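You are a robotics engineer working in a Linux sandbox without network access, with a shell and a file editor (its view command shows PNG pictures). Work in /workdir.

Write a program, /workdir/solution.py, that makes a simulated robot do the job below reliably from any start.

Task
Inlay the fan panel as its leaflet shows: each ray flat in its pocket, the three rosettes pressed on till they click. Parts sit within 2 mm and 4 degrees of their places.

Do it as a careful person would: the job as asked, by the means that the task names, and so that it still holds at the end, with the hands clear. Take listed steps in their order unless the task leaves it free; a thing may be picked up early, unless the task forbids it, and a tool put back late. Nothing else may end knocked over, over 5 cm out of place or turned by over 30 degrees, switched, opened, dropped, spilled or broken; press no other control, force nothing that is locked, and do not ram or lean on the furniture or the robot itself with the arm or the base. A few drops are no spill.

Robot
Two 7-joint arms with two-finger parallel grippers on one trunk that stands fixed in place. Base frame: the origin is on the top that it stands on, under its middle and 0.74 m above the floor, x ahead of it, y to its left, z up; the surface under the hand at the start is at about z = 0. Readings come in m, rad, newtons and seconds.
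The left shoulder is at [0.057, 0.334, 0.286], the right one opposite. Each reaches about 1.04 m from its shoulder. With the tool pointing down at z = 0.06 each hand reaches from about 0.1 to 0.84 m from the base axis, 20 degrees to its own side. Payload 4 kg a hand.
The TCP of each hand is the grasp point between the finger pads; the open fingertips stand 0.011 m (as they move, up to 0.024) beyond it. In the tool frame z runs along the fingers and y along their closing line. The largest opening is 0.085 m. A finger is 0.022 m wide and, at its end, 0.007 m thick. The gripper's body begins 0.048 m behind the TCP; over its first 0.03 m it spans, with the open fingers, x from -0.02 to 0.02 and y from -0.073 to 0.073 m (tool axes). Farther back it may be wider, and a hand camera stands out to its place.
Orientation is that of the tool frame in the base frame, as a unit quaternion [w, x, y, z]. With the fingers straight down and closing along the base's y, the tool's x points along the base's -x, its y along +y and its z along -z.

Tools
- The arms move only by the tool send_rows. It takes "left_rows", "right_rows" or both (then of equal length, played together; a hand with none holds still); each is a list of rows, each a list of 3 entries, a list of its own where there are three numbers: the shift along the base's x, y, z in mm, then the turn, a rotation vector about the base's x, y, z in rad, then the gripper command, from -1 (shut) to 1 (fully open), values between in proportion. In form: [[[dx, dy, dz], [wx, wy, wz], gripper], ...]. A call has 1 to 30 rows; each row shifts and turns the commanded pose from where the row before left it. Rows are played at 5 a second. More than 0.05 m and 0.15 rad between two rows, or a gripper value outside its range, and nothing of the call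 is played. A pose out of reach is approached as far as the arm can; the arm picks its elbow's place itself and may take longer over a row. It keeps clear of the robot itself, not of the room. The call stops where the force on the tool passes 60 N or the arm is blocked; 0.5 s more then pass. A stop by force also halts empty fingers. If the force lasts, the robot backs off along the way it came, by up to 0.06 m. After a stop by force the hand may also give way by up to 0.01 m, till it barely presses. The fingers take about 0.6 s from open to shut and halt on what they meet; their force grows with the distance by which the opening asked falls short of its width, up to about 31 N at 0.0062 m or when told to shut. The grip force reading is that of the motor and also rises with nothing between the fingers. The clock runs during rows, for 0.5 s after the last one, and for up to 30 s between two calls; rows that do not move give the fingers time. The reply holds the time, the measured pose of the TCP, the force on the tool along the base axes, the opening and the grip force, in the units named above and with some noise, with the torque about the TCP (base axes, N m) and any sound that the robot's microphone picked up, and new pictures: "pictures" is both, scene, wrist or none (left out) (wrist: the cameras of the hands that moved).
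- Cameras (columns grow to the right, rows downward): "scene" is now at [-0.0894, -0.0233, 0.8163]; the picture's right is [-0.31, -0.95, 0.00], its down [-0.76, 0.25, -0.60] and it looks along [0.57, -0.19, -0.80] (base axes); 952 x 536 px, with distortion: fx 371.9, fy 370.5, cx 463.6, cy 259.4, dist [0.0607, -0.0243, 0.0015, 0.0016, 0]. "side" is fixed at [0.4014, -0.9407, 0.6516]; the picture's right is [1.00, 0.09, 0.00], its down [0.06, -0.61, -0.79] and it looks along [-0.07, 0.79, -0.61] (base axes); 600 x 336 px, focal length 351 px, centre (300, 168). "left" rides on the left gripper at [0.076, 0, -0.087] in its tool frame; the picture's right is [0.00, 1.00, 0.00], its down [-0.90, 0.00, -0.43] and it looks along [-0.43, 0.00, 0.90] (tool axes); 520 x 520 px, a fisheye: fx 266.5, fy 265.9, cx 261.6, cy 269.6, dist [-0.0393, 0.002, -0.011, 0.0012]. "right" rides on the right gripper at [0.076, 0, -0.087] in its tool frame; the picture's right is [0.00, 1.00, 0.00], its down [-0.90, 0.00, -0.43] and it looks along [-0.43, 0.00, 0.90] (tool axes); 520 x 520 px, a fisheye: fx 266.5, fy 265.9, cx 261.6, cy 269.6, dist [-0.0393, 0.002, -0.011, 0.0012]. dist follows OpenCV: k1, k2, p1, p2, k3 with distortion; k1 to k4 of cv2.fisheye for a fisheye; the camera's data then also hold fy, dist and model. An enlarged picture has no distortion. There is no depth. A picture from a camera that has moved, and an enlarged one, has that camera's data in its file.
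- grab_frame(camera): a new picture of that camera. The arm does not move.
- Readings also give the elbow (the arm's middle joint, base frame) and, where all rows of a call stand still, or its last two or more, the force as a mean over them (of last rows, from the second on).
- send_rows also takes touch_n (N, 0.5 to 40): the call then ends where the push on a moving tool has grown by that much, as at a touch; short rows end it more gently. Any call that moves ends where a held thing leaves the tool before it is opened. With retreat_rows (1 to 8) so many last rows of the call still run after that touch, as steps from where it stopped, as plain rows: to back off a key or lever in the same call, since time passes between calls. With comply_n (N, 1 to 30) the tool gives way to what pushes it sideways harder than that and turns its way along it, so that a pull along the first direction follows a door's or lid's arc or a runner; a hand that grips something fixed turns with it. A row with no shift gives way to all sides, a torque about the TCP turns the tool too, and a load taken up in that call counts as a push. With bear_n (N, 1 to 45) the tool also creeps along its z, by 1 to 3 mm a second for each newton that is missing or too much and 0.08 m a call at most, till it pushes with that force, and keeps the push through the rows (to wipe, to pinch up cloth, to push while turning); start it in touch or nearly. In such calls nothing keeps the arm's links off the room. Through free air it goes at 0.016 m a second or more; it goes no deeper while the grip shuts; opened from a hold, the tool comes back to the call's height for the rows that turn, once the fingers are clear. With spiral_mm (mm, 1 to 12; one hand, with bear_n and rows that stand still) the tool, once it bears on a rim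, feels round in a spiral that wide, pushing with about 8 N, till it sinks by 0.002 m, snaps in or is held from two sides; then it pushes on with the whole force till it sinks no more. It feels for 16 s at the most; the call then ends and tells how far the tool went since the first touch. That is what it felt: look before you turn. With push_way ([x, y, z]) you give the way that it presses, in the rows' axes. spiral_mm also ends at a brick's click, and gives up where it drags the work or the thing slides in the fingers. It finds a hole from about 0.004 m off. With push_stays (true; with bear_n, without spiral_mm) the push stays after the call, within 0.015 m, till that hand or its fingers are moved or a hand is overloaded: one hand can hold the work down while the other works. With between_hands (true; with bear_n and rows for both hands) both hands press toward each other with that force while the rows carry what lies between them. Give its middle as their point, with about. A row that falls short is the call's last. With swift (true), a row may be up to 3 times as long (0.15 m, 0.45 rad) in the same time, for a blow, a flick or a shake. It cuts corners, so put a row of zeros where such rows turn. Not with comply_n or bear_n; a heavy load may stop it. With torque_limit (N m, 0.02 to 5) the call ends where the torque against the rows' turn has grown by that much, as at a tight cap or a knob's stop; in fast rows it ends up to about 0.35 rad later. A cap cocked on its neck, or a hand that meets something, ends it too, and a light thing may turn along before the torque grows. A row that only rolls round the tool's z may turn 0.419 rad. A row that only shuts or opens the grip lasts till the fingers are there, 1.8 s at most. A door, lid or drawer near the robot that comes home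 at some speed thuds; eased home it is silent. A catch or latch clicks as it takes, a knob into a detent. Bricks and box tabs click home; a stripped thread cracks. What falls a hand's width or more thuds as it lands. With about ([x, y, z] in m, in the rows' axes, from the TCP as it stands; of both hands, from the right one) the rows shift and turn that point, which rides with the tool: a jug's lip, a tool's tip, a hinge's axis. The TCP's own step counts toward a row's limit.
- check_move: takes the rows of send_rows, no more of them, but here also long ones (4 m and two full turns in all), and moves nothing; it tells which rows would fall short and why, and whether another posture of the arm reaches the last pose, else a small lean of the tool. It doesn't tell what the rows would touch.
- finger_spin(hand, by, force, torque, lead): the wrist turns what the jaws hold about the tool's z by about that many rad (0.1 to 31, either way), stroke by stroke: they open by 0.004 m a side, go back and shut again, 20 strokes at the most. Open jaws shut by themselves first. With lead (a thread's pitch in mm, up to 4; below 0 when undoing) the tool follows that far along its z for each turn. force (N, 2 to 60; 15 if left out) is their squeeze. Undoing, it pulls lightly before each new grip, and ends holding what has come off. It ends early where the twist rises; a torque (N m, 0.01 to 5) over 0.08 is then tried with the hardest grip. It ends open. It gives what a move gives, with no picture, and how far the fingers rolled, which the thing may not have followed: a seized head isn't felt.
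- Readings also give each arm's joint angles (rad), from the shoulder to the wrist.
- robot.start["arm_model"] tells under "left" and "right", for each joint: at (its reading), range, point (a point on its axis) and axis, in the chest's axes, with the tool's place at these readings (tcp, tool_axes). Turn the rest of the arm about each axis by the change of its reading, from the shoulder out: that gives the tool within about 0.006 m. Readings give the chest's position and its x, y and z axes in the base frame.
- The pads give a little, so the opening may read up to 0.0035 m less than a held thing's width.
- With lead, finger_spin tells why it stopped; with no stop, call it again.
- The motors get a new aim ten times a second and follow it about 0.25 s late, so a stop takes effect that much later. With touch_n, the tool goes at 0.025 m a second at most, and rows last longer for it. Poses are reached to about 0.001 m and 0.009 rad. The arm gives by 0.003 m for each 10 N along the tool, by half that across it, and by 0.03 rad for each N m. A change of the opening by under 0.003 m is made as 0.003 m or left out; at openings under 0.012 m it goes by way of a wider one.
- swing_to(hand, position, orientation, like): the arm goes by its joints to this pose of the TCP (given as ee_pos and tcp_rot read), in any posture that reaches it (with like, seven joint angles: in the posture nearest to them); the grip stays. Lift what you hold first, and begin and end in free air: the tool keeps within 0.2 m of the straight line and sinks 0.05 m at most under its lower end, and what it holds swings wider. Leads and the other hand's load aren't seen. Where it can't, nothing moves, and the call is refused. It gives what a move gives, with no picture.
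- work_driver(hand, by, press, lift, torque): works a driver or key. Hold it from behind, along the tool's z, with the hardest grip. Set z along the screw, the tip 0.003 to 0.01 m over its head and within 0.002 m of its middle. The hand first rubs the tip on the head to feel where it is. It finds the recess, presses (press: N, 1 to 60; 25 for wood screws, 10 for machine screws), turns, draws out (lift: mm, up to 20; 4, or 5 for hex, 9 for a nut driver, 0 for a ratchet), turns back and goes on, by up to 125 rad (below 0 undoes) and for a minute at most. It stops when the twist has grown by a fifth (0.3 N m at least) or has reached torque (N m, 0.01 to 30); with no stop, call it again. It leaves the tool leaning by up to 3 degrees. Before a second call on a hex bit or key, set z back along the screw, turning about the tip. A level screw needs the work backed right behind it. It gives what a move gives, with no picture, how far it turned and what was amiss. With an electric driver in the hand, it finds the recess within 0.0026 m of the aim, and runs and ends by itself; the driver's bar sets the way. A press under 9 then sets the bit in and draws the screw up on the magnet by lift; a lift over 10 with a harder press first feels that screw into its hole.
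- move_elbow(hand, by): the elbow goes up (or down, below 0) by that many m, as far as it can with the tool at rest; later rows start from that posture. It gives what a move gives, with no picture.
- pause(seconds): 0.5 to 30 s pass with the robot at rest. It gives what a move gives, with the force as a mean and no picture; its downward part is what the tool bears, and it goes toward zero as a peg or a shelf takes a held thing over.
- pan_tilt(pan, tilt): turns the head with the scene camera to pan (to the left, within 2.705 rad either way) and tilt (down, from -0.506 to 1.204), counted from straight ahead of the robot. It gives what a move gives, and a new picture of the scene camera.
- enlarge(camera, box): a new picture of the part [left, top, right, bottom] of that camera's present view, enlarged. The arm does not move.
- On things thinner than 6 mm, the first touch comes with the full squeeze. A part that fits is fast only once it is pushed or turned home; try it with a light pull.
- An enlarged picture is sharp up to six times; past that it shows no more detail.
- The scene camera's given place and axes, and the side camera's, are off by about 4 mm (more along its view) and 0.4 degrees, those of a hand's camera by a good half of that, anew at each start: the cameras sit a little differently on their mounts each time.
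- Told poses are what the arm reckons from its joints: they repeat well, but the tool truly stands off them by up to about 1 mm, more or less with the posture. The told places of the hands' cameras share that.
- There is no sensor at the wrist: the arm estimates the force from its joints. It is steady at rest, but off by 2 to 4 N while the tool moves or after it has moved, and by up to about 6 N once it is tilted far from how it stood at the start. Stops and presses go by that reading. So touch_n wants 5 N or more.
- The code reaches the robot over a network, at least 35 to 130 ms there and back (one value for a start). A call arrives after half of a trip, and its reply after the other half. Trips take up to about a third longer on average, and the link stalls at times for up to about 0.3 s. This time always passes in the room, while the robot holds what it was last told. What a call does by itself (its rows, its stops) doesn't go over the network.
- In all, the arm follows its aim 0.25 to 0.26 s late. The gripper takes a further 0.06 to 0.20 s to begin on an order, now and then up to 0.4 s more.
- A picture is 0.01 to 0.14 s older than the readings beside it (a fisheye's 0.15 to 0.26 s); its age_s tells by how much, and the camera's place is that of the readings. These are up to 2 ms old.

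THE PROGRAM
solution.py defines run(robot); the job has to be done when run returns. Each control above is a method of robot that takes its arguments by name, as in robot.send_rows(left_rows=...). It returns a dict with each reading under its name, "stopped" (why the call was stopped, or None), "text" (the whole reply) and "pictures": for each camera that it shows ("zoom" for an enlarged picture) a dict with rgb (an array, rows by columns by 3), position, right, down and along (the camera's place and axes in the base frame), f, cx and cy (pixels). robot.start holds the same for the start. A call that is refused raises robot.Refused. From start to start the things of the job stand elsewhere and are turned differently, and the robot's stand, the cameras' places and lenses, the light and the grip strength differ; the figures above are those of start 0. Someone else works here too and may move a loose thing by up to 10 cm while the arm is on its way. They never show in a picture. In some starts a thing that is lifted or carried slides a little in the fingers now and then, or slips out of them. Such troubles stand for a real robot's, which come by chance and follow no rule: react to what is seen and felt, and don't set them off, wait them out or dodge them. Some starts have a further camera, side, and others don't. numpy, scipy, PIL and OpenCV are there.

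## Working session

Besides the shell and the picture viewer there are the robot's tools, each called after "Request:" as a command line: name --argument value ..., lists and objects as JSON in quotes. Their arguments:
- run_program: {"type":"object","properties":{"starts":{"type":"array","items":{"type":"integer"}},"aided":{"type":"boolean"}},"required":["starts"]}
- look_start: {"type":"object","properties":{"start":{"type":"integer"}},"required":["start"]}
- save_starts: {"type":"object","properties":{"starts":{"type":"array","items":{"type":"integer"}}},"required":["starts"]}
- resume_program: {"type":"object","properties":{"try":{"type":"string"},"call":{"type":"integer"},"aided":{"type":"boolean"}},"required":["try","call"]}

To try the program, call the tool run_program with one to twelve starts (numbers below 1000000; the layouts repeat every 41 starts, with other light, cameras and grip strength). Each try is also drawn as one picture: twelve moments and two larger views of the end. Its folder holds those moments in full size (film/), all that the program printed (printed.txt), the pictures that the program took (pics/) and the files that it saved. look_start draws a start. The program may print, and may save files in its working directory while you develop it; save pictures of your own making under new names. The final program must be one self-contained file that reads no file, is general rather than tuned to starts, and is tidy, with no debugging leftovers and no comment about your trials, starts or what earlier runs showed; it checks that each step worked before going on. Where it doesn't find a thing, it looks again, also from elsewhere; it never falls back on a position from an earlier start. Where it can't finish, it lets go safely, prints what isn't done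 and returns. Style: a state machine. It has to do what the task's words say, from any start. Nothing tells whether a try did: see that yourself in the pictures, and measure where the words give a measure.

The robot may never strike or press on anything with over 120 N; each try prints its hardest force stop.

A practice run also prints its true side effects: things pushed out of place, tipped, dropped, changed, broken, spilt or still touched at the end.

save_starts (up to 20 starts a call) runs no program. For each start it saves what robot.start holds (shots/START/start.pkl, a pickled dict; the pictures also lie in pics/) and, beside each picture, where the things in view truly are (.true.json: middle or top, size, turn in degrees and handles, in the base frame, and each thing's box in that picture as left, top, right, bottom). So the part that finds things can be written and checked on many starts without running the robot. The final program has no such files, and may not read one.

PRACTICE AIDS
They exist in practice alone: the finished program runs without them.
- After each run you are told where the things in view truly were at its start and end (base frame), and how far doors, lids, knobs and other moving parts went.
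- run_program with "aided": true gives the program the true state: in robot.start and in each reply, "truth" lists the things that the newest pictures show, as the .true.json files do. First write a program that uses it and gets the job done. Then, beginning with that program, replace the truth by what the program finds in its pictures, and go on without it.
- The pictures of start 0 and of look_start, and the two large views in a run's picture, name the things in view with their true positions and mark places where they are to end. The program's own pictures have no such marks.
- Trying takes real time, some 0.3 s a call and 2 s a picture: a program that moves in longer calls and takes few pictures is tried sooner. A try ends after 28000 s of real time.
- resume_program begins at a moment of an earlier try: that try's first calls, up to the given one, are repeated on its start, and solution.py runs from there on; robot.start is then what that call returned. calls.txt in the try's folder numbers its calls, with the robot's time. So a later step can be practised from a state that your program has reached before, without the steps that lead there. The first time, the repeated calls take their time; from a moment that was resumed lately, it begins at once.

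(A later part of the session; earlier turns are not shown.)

```bash
cd /workdir && sed -n 820,1200p main.py
```

```text
            before = self.pose
            self.move(goal, step=4, touch_n=force)
            if gap(self.pose, goal)[0] < near or gap(self.pose, before)[0] < 1:
                break
        return gap(self.pose, goal)[0] < near

    def swing(self, pose):
        """Go to a pose by the joints, into the plain posture with the elbow up and a little outward."""
        x, y, z, w = Rotation.from_matrix(pose[:3, :3]).as_quat()
        bearing, yaw = self.bearing(pose), self.winding(pose)[0]
        like = [-self.side * bearing - 0.4, 0.4, -0.5, 1.5, 0, 1.3, np.pi - self.side * (yaw - bearing)]
        self.read(self.robot.swing_to(hand=self.name, position=(pose[:3, 3] / 1000).tolist(),
                                      orientation=[w, x, y, z], like=like))
        self.aim = self.pose

    def open_to(self, opening):
        self.grip = float(np.clip(opening / 42.5 - 1, -1, 1))
        self.send([self.aim] * 3)

    def bear(self, force, **options):
        """Push down with this force, and keep pushing."""
        self.send([self.aim] * 5, bear_n=force, push_way=[0, 0, -1], **options)

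    def ease(self):
        """Take back the push till the hand barely presses."""
        depth = self.pose[2, 3]
        for _ in range(5):
            if self.push < 3 or self.pose[2, 3] > depth + 0.7:
                break
            self.send([raised(self.aim, 0.28 * self.push)] * 3)
            self.aim = self.pose

    def wide_view(self):
        return View(self.robot.grab_frame(camera=self.name)["pictures"][self.name], self)

    def close_view(self, shape, pose, margin):
        """An enlarged view of a part at this pose."""
        rim = shape.outline * (1 + margin / norm(shape.outline, axis=1, keepdims=True))
        points = put(pose, layers((rim, 0), (rim * 0.8, PART_HEIGHT)))
        pixels = project(self.lens, put(inv(self.pose @ self.mount @ self.camera_error), points))
        size = np.array(self.lens["rgb"].shape[1::-1])
        low = np.clip(pixels.min(0), 0, size - 60)
        high = np.clip(pixels.max(0), low + 50, size - 1)
        reply = self.robot.enlarge(camera=self.name, box=[int(value) for value in (*low, *high)])
        return View(reply["pictures"]["zoom"], self)


def calibrate(sightings):
    """The camera's error on its mount, and the panel's pose, from (told camera pose, panel in camera) pairs.

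    The third value is the largest disagreement that is left between the sightings.
    """
    marks = layers((circle(0, 60, 110, 6), PANEL_TOP))
    first = sightings[0][0] @ sightings[0][1]

    def unpack(values):
        return frame(values[:3], values[3:6]), level(*values[6:8], 0, values[8])

    def misfit(values):
        error, panel = unpack(values)
        return np.concatenate([(put(told @ error @ seen, marks) - put(panel, marks)).ravel()
                               for told, seen in sightings] + [values[:6] * (0.6, 0.6, 0.3, 350, 350, 350)])

    solved = least_squares(misfit, np.r_[np.zeros(6), first[:2, 3], yaw_of(first)], x_scale="jac")
    return *unpack(solved.x), np.abs(solved.fun[:-6]).max()


# ------------------------------------------------------------------ the job

HOVER = 45.0                                # over a grip, for looking
CARRY_Z = 62.0                              # a carried part's underside clears all that is inlaid
LOOK_Z, PARK_Z, SEARCH_Z = 240.0, 260.0, 300.0
MOST_RETRIES, MOST_ATTEMPTS, MOST_STEPS, MOST_COST = 3, 18, 1200, 100.0
LYING = (15, 15, 6, 0.3, 0.2, 0.3)          # how far a fit may move a part that lies loose
HELD = (6, 6, 4, 0.15, 0.15, 0.15)          # a rosette between the fingers
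HELD_RAY = (6, 6, 4, 0.002, 0.004, 0.15)    # a ray, whose flat sides keep it from rolling
SLIPPED_RAY = (6, 6, 4, 0.002, 0.15, 0.15)  # and one that has pitched in the fingers


class Stuck(Exception):
    """The job can't go on."""


@dataclass(eq=False)
class Plan:
    hand: Hand
    part: Part
    place: Place
    grip: np.ndarray        # the tool in the part's frame
    cost: float
    petal: int = 0          # which of the place's poses the part is to take
    rest: object = None     # for an awkward part, the tool's pose that lays it down upright and free
    retries: int = 0        # how often the part has been brought to its place anew in this grip

    @property
    def pick(self):
        return self.part.pose @ self.grip

    @property
    def held(self):
        """The part's pose while it is in the fingers."""
        return self.hand.pose @ inv(self.grip)

    def home(self, panel):
        return self.place.poses(panel)[self.petal]

    def touch(self, panel):
        """The tool's pose with its shut fingertips on the middle of the part at home."""
        return self.home(panel) @ tips_at(self.grip, 0, PART_HEIGHT)

    def ends(self, panel):
        """The tool's poses at the end of the move."""
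        return [self.home(panel) @ self.grip, self.touch(panel)] if self.rest is None else [self.rest]


class Job:
    """The state machine: each state is a method that returns the next one, or None at the end."""

    def __init__(self, robot):
        self.robot = robot
        self.hands = [Hand(robot, "right"), Hand(robot, "left")]
        self.places = leaflet_places()
        self.panel = None
        self.leaflet = None
        self.loose = []
        self.beds = []                      # where parts have lain, so that there is room for one
        self.plan = None
        self.holding = False
        self.searches = 0

    def run(self):
        state = self.find_panel
        try:
            for _ in range(MOST_STEPS):
                state = state()
                if state is None:
                    break
        except (Stuck, self.robot.Refused) as reason:
            print(f"Stopping: {reason}")
        self.let_go()
        missing = [place.name for place in self.places if not place.filled]
        print("Not done: " + ", ".join(missing) if missing else "The fan panel is inlaid.")

    # ---- helpers

    def travel(self, hand, goal, load=None):
        """Bring a hand to a pose, never lower on the way than at the higher end."""
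        top = max(hand.pose[2, 3], goal[2, 3]) if load is not None else max(min(hand.pose[2, 3], 130), goal[2, 3], 105)
        return hand.move(*self.way(hand, hand.pose, hand.yaw, goal, min(top, 130), load))

    def way(self, hand, start, yaw, goal, floor, load=None):
        """Goals from a start to a pose that cross the table with the TCP at the floor's height or over.

        A load tilts while a leaning hand turns, so the way is raised by as much as its end would dip.
        """
        distance, angle = gap(start, goal)
        if distance < 25 and angle < 0.3:
            return [goal]
        up, over = (raised(pose, max(floor - pose[2, 3], 0)) for pose in (start, goal))
        across, dip = hand.route(up, yaw, over, self.leaflet, load), 0.0
        if load is not None:
            dip = CARRY_Z - min(put(pose, load)[:, 2].min() for pose in hand.path(up, yaw, across, 400)[0])
        goals = [raised(pose, max(dip, 0)) for pose in [up] + across] + [goal]
        return [pose for before, pose in zip([start] + goals, goals) if max(gap(before, pose)) > 0.01]

    def look_pose(self, hand, x, y, z=LOOK_Z, yaw=0.0):
        """A pose from which the hand's camera looks down on (x, y), or as near to that as it reaches."""
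        least = hand.side * hand.bearing(level(x, y) @ DOWN) + 0.5
        pose = level(x, y, z, hand.side * max(hand.side * yaw, least)) @ level(x=10) @ DOWN
        for _ in range(40):
            if hand.reaches(pose):
                break
            outward = (put(pose, WRIST) - hand.shoulder) * (1, 1, 0)
            pose = frame(outward / norm(outward) * (10 if norm(outward) < 400 else -10)) @ pose
        return pose

    def park(self, hand):
        """Take a hand out of the way, and set its arm right."""
        if hand.parked:
            return
        goal = level(400, 570 * hand.side, PARK_Z, np.clip(hand.yaw * hand.side, 1.3, 5.5) * hand.side) @ DOWN
        if not self.travel(hand, goal):
            hand.move(raised(hand.pose, PARK_Z - hand.pose[2, 3]))
        with suppress(self.robot.Refused):
            hand.swing(goal)
        hand.parked = True

    def make_way_for(self, hand):
        for other in self.hands:
            if other is not hand:
                self.park(other)

    def inlaid(self):
        return [place for place in self.places if place.filled]

    def sight_panel(self, hand, in_the_way):
        """The panel's pose as the hand sees it past these solids, or None if it has gone from its place."""
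        view = hand.wide_view()
        view.hide(in_the_way)
        panel, support = fit_panel(view, level(*self.panel[:2, 3], 0, yaw_of(self.panel)), self.inlaid())
        if support > 0.7:
            return panel
        askew = (10, 10, 1.5, 0.008, 0.008, 0.1)        # allows for a camera that stands a little off
        return panel if fit_panel(view, panel, self.inlaid(), askew, (2, 2))[1] > 0.8 else None

    def search_panel(self, hands):
        """Look for the panel from one place after another; gives the view that shows it."""
        for hand in hands:
            spots = [None] + [(x, y * hand.side) for y in (50, 220) for x in (330, 450)]
            for spot in spots:
                if spot is not None:
                    self.make_way_for(hand)
                    self.travel(hand, self.look_pose(hand, *spot, SEARCH_Z, 0.4 * hand.side))
                view = hand.wide_view()
                view.hide(self.plan.part.shape.solids(self.plan.held) if self.holding else [])
                panel = find_panel(view, self.inlaid())
                if panel is not None:
                    self.panel = panel
                    return view
        raise Stuck("the panel is not to be seen")

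    def wanted(self):
        """The empty places of the leaflet's present step."""
        empty = [place for place in self.places if not place.filled]
        return [place for place in empty if place.step == min(other.step for other in empty)]

    def note_parts(self, hand):
        """Add what the hand's camera shows now to the loose parts."""
        kinds = {(place.shape, place.wood): None for place in self.places if not place.filled}
        for part in find_parts(hand.wide_view(), kinds, hand.oak, self.panel, self.inlaid()):
            middle = part.pose[:3, 3]
            if any(place.filled and place.shape is part.shape and place.miss(self.panel, part.pose)[0] < 15
                   for place in self.places):
                continue
            same = [other for other in self.loose if norm(other.pose[:2, 3] - middle[:2]) < 22]
            if all(part.support > other.support for other in same):
                self.loose = [other for other in self.loose if other not in same] + [part]

    def strain(self, hand, pose):
        """The cost of a tool pose low over the work: infinite out of reach, high in a tight spot."""
        if not (hand.reaches(pose) and hand.reaches(raised(pose, HOVER))):
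            return np.inf
        wrist = put(pose, WRIST)
        crossing = np.clip(-hand.side * wrist[1] / 100 - 1.5, 0, 1) * (7 + 0.25 * max(290 - wrist[0], 0))
        stretch = 0.5 * max(norm(wrist - hand.shoulder) - 690, 0)
        return (60 * max(hand.winding(pose)[1] - 2.5, 0) ** 2 + 1.5 * max(15 - clearance([pose], self.leaflet), 0)
                + crossing + stretch + 25 * sum(wrists_apart(pose, other) < 70 for other in hand.shunned))

    def cramped(self, tool, opening):
        """By how much a finger at this opening would come down on the panel's edge, up to 10 mm."""
        corners = np.vstack(gripper_solids(tool, opening))
        rooms = [outside(PANEL_OUTLINE, self.panel, corner) for corner in corners[corners[:, 2] < PANEL_TOP]]
        return np.clip(-min(rooms, default=0), 0, 10)

    def awkward(self, part):
        """Whether a part has to be laid down anew before it can be taken by its handle."""
        _, grip = next(part.shape.grips())
        return toppled(part.pose) or (part.shape is RAY and self.cramped(part.pose @ grip, RAY.opening) > 0)

    def averted(self, tool):
        """How far the hand's camera stands away from the panel's middle: 0 on its side, 2 opposite."""
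        x, y, _ = put(inv(tool) @ self.panel, PANEL_MIDDLE)
        return 1 - x / np.hypot(x, y)

    def plans(self, parts, places):
        """The ways to bring one of the parts to one of the places, the easiest first.

        A way costs more each time it is tried, so that the part gets seen and taken from another side.
        It also costs what it leaves for the other parts and places; a part on the panel goes first.
        """
        plans, least = [], np.full((len(parts), len(places)), 3 * MOST_COST)
        for hand, (row, part) in product(self.hands, enumerate(parts)):
            for lean, grip in part.shape.grips():
                pick = part.pose @ grip
                cost = self.strain(hand, pick) + abs(lean) + 0.5 * max(-lean, 0)
                cost += 0.3 * abs(hand.winding(pick)[0] - hand.yaw) + 5 * hand.tries_at(pick)
                cost += 4 * self.cramped(pick, part.shape.opening)
                for column, place in enumerate(places) if cost < MOST_COST else ():
                    for petal, home in enumerate(place.poses(self.panel)):
                        turn = abs(hand.winding(home @ grip)[0] - hand.winding(pick)[0])
                        total = cost + self.strain(hand, home @ grip) + turn + 2.5 * self.averted(home @ grip)
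                        if total < MOST_COST:
                            plans.append(Plan(hand, part, place, grip, total, petal))
                            least[row, column] = min(least[row, column], total)
        for plan in plans:
            rest = np.delete(np.delete(least, parts.index(plan.part), 0), places.index(plan.place), 1)
            plan.cost = 1.05 * plan.cost + rest[linear_sum_assignment(rest)].sum()
        stray = [part for part in parts if outside(PANEL_OUTLINE, self.panel, part.pose[:3, 3]) < 15]
        return sorted(plans, key=lambda plan: (plan.part not in stray, plan.cost))

    def rescues(self, parts, place):
        """The ways to set one of the awkward parts upright where there is room for it, the easiest first."""
        plans = []
        for part in parts:
            others = [(PANEL_OUTLINE, self.panel)] + [(other.shape.outline, other.pose)
                                                      for other in self.loose if other is not part]
            spots = layers(*[(part.shape.outline * share, 0) for share in (0.3, 0.65, 1)])
            for bed in self.beds + [next(part.shape.resting(part.pose))]:
                room = min(outside(*other, spot) for other in others for spot in put(bed, spots))
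                for hand, (lean, pick, rest) in product(self.hands, part.pinches(bed)):
                    cost = self.strain(hand, pick) + self.strain(hand, rest) + abs(lean) + 2 * np.clip(15 - room, 0, 25)
                    cost += 4 * self.cramped(pick, part.pinch_opening) + 5 * hand.tries_at(pick)
                    if cost < MOST_COST:
                        plans.append(Plan(hand, part, place, inv(part.pose) @ pick, cost, rest=rest))
        return sorted(plans, key=lambda plan: plan.cost)

    def next_plan(self, parts, places):
        """The plan to follow for these parts and places, or None."""
        return self.first_workable(self.rescues([part for part in parts if self.awkward(part)], places[0])
                                   + self.plans([part for part in parts if not toppled(part.pose)], places))

    def stations(self, plan):
        """The poses from which to measure a part: over its grip, and first from beside it if it is a ray."""
        over = plan.pick @ level(z=-HOVER)
        beside = min((frame(sign * 55 * over[:3, 1] * (1, 1, 0) + (0, 0, 15)) @ over for sign in (1, -1)),
                     key=partial(self.strain, plan.hand))
        return [beside, over] if plan.part.shape is RAY and self.strain(plan.hand, beside) < MOST_COST else [over]

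    def first_workable(self, plans):
        """The first plan whose whole way the arm can follow, or None."""
        refused = []
        for plan in plans:
            hand, (end, *after) = plan.hand, plan.ends(self.panel)
            if any(other is hand and min(wrists_apart(pose, plan.pick), wrists_apart(pose, end)) < 25
                   for other, pose in refused):
                continue
            self.make_way_for(hand)
            stations = self.stations(plan)
            fetch = self.way(hand, hand.pose, hand.yaw, stations[0], 105) + stations[1:] + [plan.pick]
            yaw = hand.path(hand.pose, hand.yaw, fetch, 400, 0.8)[1]
            bring = self.way(hand, plan.pick, yaw, end, CARRY_Z + plan.grip[2, 3], self.load(plan))
            if hand.can_follow(fetch + bring + after):
                return plan
            refused.append((hand, end if hand.can_follow(fetch) else plan.pick))
            if len(refused) == 40:
                break
        return None

    @staticmethod
    def load(plan):
        """The held part's outline in the tool's frame."""
        return put(inv(plan.grip), layers((plan.part.shape.outline, 5)))

    def sight_held(self):
        """The pose of the part between the fingers, or None if it is not there."""
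        plan = self.plan
        hand, shape = plan.hand, plan.part.shape
        if hand.opening < 8:
            return None
        view = hand.close_view(shape, plan.held, 7)
        pose, support = fit_part([view], shape, plan.held, HELD_RAY if shape is RAY else HELD)
        if shape is RAY and support < 0.8:
            slipped = fit_part([view], shape, plan.held, SLIPPED_RAY)
            if slipped[1] > support + 0.1:
                pose, support = slipped
        return pose if support > 0.55 else None

    def measure_grip(self):
        """Note how the part sits in the fingers; tells whether it is still there."""
        pose = self.sight_held()
        if pose is not None:
            self.plan.grip = inv(pose) @ self.plan.hand.pose
        return pose is not None

    def count_attempt(self):
        plan = self.plan
        plan.hand.tried.append(plan.pick)
        plan.place.attempts += 1
        if plan.place.attempts > MOST_ATTEMPTS:
            raise Stuck(f"the {plan.place.name} won't go home")

    def reach_in(self):
        """Bring the open fingers to the grip; tells whether nothing was in their way."""
        hand, pick = self.plan.hand, self.plan.pick
        hand.move(pick @ level(z=-30), pick @ level(z=-15), step=15)
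        return hand.feel(pick, 8, near=3)

    def release(self, height=HOVER):
        """Open the fingers just clear of the handle and rise."""
        hand = self.plan.hand
        hand.open_to(max(hand.opening, self.plan.part.shape.width) + 7)
```

```bash
cd /workdir && sed -n 1200,1543p main.py
```

```text
        hand.open_to(max(hand.opening, self.plan.part.shape.width) + 7)
        self.holding = False
        hand.move(raised(hand.pose, 16), raised(hand.pose, height), step=12)

    def set_down(self):
        """Put the held part back where it lay."""
        plan = self.plan
        hand = plan.hand
        hand.move(raised(hand.pose, 2 * CARRY_Z - plan.held[2, 3]), step=12)
        self.travel(hand, raised(plan.pick, 2 * CARRY_Z - plan.part.pose[2, 3]), self.load(plan))
        hand.feel(raised(hand.pose, -max(plan.held[2, 3], 0)), 6)
        plan.part.pose = plan.held
        self.release()

    def look_over(self, hand, point):
        self.travel(hand, self.look_pose(hand, *point[:2], yaw=hand.yaw))

    def let_go(self):
        if self.holding:
            self.set_down()
        for hand in self.hands:
            self.park(hand)

    # ---- states

    def find_panel(self):
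        self.search_panel(self.hands)
        return self.calibrate_cameras

    def calibrate_cameras(self):
        """Each hand sights the panel from three sides, which tells how its camera sits on its mount."""
        for hand in self.hands:
            self.make_way_for(hand)
            for _ in range(3):
                x, y, _ = put(self.panel, PANEL_MIDDLE)
                views, sightings = [], []
                for aside, z, yaw in ((0, LOOK_Z, 0.4), (110, 170, 1.6), (0, LOOK_Z, 3.1)):
                    if not self.travel(hand, self.look_pose(hand, x, y + aside * hand.side, z, yaw * hand.side)):
                        self.park(hand)
                        break
                    views.append(hand.wide_view())
                    spread, reaches = (20, 20, 8, 0.02, 0.02, 0.1), (8, 6, 4, 2, 2)
                    panel, support = fan_fits(views[-1], self.panel, (), spread, reaches)[0]
                    if support < 0.75:
                        self.search_panel([hand])
                        break
                    sightings.append((views[-1].told, views[-1].inverse @ panel))
                else:
                    error, panel, misfit = calibrate(sightings)
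                    if misfit < 2.5:
                        break
            else:
                raise Stuck(f"the {hand.name} camera's views of the panel disagree")
            hand.camera_error, self.panel = error, panel
            hand.oak = np.nanmedian([view.median(tones(view.rgb), put(view.pose @ seen, PANEL_BORDER))
                                     for view, (_, seen) in zip(views, sightings)], 0)
            if self.leaflet is None:
                self.leaflet = find_leaflet([hand.first_view] + views, hand.oak, panel)
        return self.survey

    def survey(self):
        """Look over both sides of the panel, and over the panel itself if that is not enough."""
        self.searches += 1
        if self.searches > 4:
            raise Stuck(f"no part for the {self.wanted()[0].name} is in sight and in reach")
        self.loose = []
        _, middle, _ = put(self.panel, PANEL_MIDDLE)
        for hand in sorted(self.hands, key=lambda hand: hand.parked):
            self.make_way_for(hand)
            hand.open_to(85)
            spots = [(300, 360), (460, 360)]
            if self.searches > 1:
                spots = [(330, 60), (470, 130), (480, 440), (300, 480), (250, 250)]
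            for x, aside in spots:
                yaw = hand.side * (0.3 if self.searches < 3 else 1.2 * (self.searches - 2))
                self.travel(hand, self.look_pose(hand, x, middle + aside * hand.side, yaw=yaw))
                self.note_parts(hand)
        return self.choose

    def choose(self):
        """Pick the part, place, hand and grip for the next move of the leaflet's present step."""
        places = self.wanted()
        if not places:
            return None
        for hand in self.hands:
            if hand.twisted:
                self.park(hand)
        parts = [part for part in self.loose if (part.shape, part.wood) == (places[0].shape, places[0].wood)]
        self.plan = self.next_plan(parts, places)
        return self.survey if self.plan is None else self.approach

    def approach(self):
        """Measure the part from close by, till hand and part agree."""
        self.count_attempt()
        for _ in range(3):
            plan = self.plan
            hand, part = plan.hand, plan.part
            hand.grip = part.shape.opening / 42.5 - 1
            views, pose = [], part.pose
            for station in self.stations(plan):
                if not self.travel(hand, station):
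                    hand.shunned += [station, plan.pick]
                    self.park(hand)
                    return self.choose
                view = hand.close_view(part.shape, pose, 14)
                fitter = partial(fit_part, views + [view], part.shape)
                found, support = either_way_up(fitter, part.shape, pose, LYING, part.missed)
                if support > 0.55:
                    views, pose = views + [view], found
            if view not in views or wood_at(view, part.shape, pose, hand.oak) != part.wood:
                return self.look_around
            (distance, angle), awkward = gap(part.pose, pose), self.awkward(part)
            part.pose, part.missed = pose, part.missed and distance < 8
            if (distance < 12 and angle < 0.25 and self.awkward(part) == awkward
                    and self.strain(hand, plan.pick) < MOST_COST
                    and hand.can_follow([plan.pick @ level(z=-30), plan.pick])):
                return self.rescue if plan.rest is not None else self.tip if part.missed else self.grasp
            self.plan = self.next_plan([part], [plan.place])
            if self.plan is None:
                self.loose.remove(part)
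                return self.choose
        return self.choose

    def look_around(self):
        """The part is not where it was thought to be: look over that neighbourhood again."""
        hand, part = self.plan.hand, self.plan.part
        self.loose = [other for other in self.loose if other is not part]
        hand.grip = 1.0
        self.look_over(hand, part.pose[:3, 3])
        self.note_parts(hand)
        return self.choose

    def rescue(self):
        """Pinch a part that is toppled or lies hard by the panel, and lay it down where there is room."""
        plan = self.plan
        hand = plan.hand
        hand.open_to(plan.part.pinch_opening)
        self.reach_in()
        hand.open_to(0)
        hand.move(raised(hand.pose, CARRY_Z), step=10)
        if hand.opening < 1.5:
            return self.look_around
        self.travel(hand, raised(plan.rest, CARRY_Z), self.load(plan))
        hand.move(raised(hand.pose, 20 - CARRY_Z), step=12)
        hand.feel(raised(hand.pose, -30), 6)
        plan.part.pose = plan.held
        hand.open_to(hand.opening + 8)
        hand.move(hand.pose @ level(z=-HOVER), step=6)
        return self.look_around

    def tip(self):
        """Press on the rim of a part that offered no handle: that tips it if it balances upside down."""
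        hand, part = self.plan.hand, self.plan.part
        x, y = part.shape.outline[part.shape.outline[:, 1].argmax()]
        middle = part.pose @ tips_at(self.plan.grip, x, part.shape.wall)
        over, under = min(((raised(middle @ level(y=side * (y - 3)), 6), raised(middle @ level(y=side * (y + 1)), -8))
                           for side in (1, -1)), key=lambda stroke: self.cramped(stroke[1], 0))
        hand.grip = -1.0
        hand.move(raised(over, 20), over, step=8)
        hand.move(under, step=4, touch_n=10)
        hand.move(raised(hand.pose, HOVER), step=12)
        return self.look_around

    def grasp(self):
        plan = self.plan
        hand, part = plan.hand, plan.part
        self.holding = self.reach_in()
        if self.holding:
            hand.open_to(0)
        part.missed = not self.holding or abs(hand.opening - part.shape.width) > 4
        if not part.missed and self.measure_grip():
            self.beds.append(next(part.shape.resting(part.pose)))
            return self.carry
        self.release()
        return self.approach if part.missed else self.choose

    def carry(self):
        """Bring the part over its place."""
        plan = self.plan
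        hand, home = plan.hand, plan.home(self.panel)
        goal = raised(home, CARRY_Z - home[2, 3]) @ plan.grip
        arrived = self.travel(hand, goal, self.load(plan))
        if not self.measure_grip():
            return self.lost
        return self.align if arrived else self.put_back

    def lost(self):
        """The part has left the fingers, or can't be made out in them."""
        if self.plan.hand.opening > 8:
            self.set_down()
        self.plan.part.pose = self.plan.held
        self.holding = False
        return self.look_around

    def align(self):
        """Measure the panel from over the place, bring the part just over it, and see that nothing shifted."""
        plan = self.plan
        hand, shape = plan.hand, plan.part.shape
        panel = self.sight_panel(hand, shape.solids(plan.held))
        if panel is None:
            return self.refind_panel
        self.panel = panel
        home = plan.home(panel)
        if shape.apart(plan.held, home) > 6:
            return self.retry
        goal = raised(home, shape.entry + 4)
        hand.move(raised(goal, 8) @ plan.grip, goal @ plan.grip, step=12)
        seen = self.sight_held()
        if seen is None:
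            return self.retry
        panel = self.sight_panel(hand, shape.solids(plan.held))
        slipped = shape.apart(plan.held, seen) > 1.2 or gap(plan.held, seen)[1] > 0.06
        if slipped or panel is None or shape.apart(plan.home(panel), home) > 4:
            return self.retry
        return self.lay_in if shape is RAY else self.press_on

    def refind_panel(self):
        hand = self.plan.hand
        hand.move(raised(hand.pose, 100))
        self.search_panel([hand])
        return self.retry

    def lower(self, force, slack):
        """Lower the held part to its home, feeling round if it lands on a rim; tells whether it went in."""
        plan = self.plan
        hand, goal = plan.hand, plan.home(self.panel) @ plan.grip
        hand.move(raised(goal, plan.part.shape.entry + 2), step=4)
        hand.move(raised(goal, -0.5), step=3, touch_n=force)
        for options in ({}, {"spiral_mm": 3}):
            if hand.pose[2, 3] - goal[2, 3] > slack:
                hand.bear(force, **options)
        hand.ease()
        return hand.pose[2, 3] - goal[2, 3] < slack

    def lay_in(self):
        """Lower the ray onto the floor of its pocket."""
        if not self.lower(10, 3.5):
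            return self.retry
        self.release(24)
        return self.press_flat

    def press_flat(self):
        """Press on the ray's ridge with the shut fingers; its height tells whether the ray lies flat."""
        plan = self.plan
        hand, touch = plan.hand, plan.touch(self.panel)
        plan.part.pose = plan.home(self.panel)
        hand.grip = -1.0
        hand.move(raised(touch, 12))
        hand.feel(raised(touch, -5), 6, near=6.7)
        plan.place.filled = abs(hand.pose[2, 3] - touch[2, 3]) < 1.7
        hand.move(raised(touch, 30))
        return self.tick_off

    def press_on(self):
        """Set the rosette on its peg and press till it clicks."""
        hand = self.plan.hand
        hand.clicked = False
        if not self.lower(10, 5):
            return self.retry
        for force in (14, 18, 22, 26, 30, 36, 44):
            if not hand.clicked:
                hand.bear(force)
        hand.ease()
        if not hand.clicked:
            return self.retry
        self.release()
        return self.check

    def retry(self):
        """Rise and come to the place anew, unless this grip has had its tries."""
        self.count_attempt()
        plan = self.plan
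        plan.retries += 1
        plan.hand.move(raised(plan.hand.pose, max(CARRY_Z - plan.held[2, 3], 0)), step=10)
        return self.carry if plan.retries <= MOST_RETRIES else self.put_back

    def put_back(self):
        """Put the part back, to be taken anew, and look at the panel and for anything that lies on it."""
        plan = self.plan
        hand = plan.hand
        hand.shunned.append(plan.home(self.panel) @ plan.grip)
        self.set_down()
        self.look_over(hand, put(self.panel, PANEL_MIDDLE))
        self.search_panel([hand])
        self.note_parts(hand)
        return self.choose

    def check(self):
        """See whether the rosette that was let go sits true on its peg."""
        plan = self.plan
        hand, part, place = plan.hand, plan.part, plan.place
        place.filled, part.pose = True, plan.home(self.panel)
        panel = self.sight_panel(hand, part.shape.solids(part.pose))
        pose, support = fit_part([hand.close_view(part.shape, part.pose, 8)], part.shape, part.pose, HELD)
        if panel is not None and support > 0.55:
            self.panel, part.pose = panel, pose
            if abs(yaw_of(inv(plan.home(panel)) @ pose)) > np.radians(1.5) and place.attempts < MOST_ATTEMPTS:
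                return self.true_up
        return self.tick_off

    def true_up(self):
        """Take the rosette by its boss again and turn it on its peg; it lags, so look and turn on."""
        plan = self.plan
        hand, home = plan.hand, plan.home(self.panel)
        plan.place.attempts += 3
        turned = home @ level(yaw=yaw_of(inv(home) @ plan.part.pose)) @ plan.grip
        hand.move(raised(turned, 16), turned, step=8)
        hand.open_to(0)
        for _ in range(6):
            pose = self.sight_held()
            if pose is None or abs(yaw_of(inv(pose) @ home)) < np.radians(0.7):
                break
            peg = level(*pose[:3, 3])
            hand.move(peg @ level(yaw=yaw_of(inv(pose) @ home)) @ inv(peg) @ hand.aim)
            plan.grip = inv(home) @ hand.pose
        self.release()
        return self.check

    def tick_off(self):
        place = self.plan.place
        if not place.filled:
            return self.choose
        self.loose.remove(self.plan.part)
        self.searches = 0
        for hand in self.hands:
            hand.shunned, hand.tried = [], []
        step_done = all(other.filled for other in self.places if other.step == place.step)
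        return self.inspect if step_done and place.shape is RAY else self.choose

    def inspect(self):
        """After a step with rays, see from above that each pocket so far holds the wood that belongs there."""
        hand = self.plan.hand
        self.look_over(hand, put(self.panel, PANEL_MIDDLE))
        view = self.search_panel([hand])
        wrong = [place for place in self.inlaid() if amiss(view, place, self.panel, hand.oak)]
        for place in wrong:
            place.filled = False
        if wrong:
            self.note_parts(hand)
        return self.choose


def run(robot):
    Job(robot).run()
```

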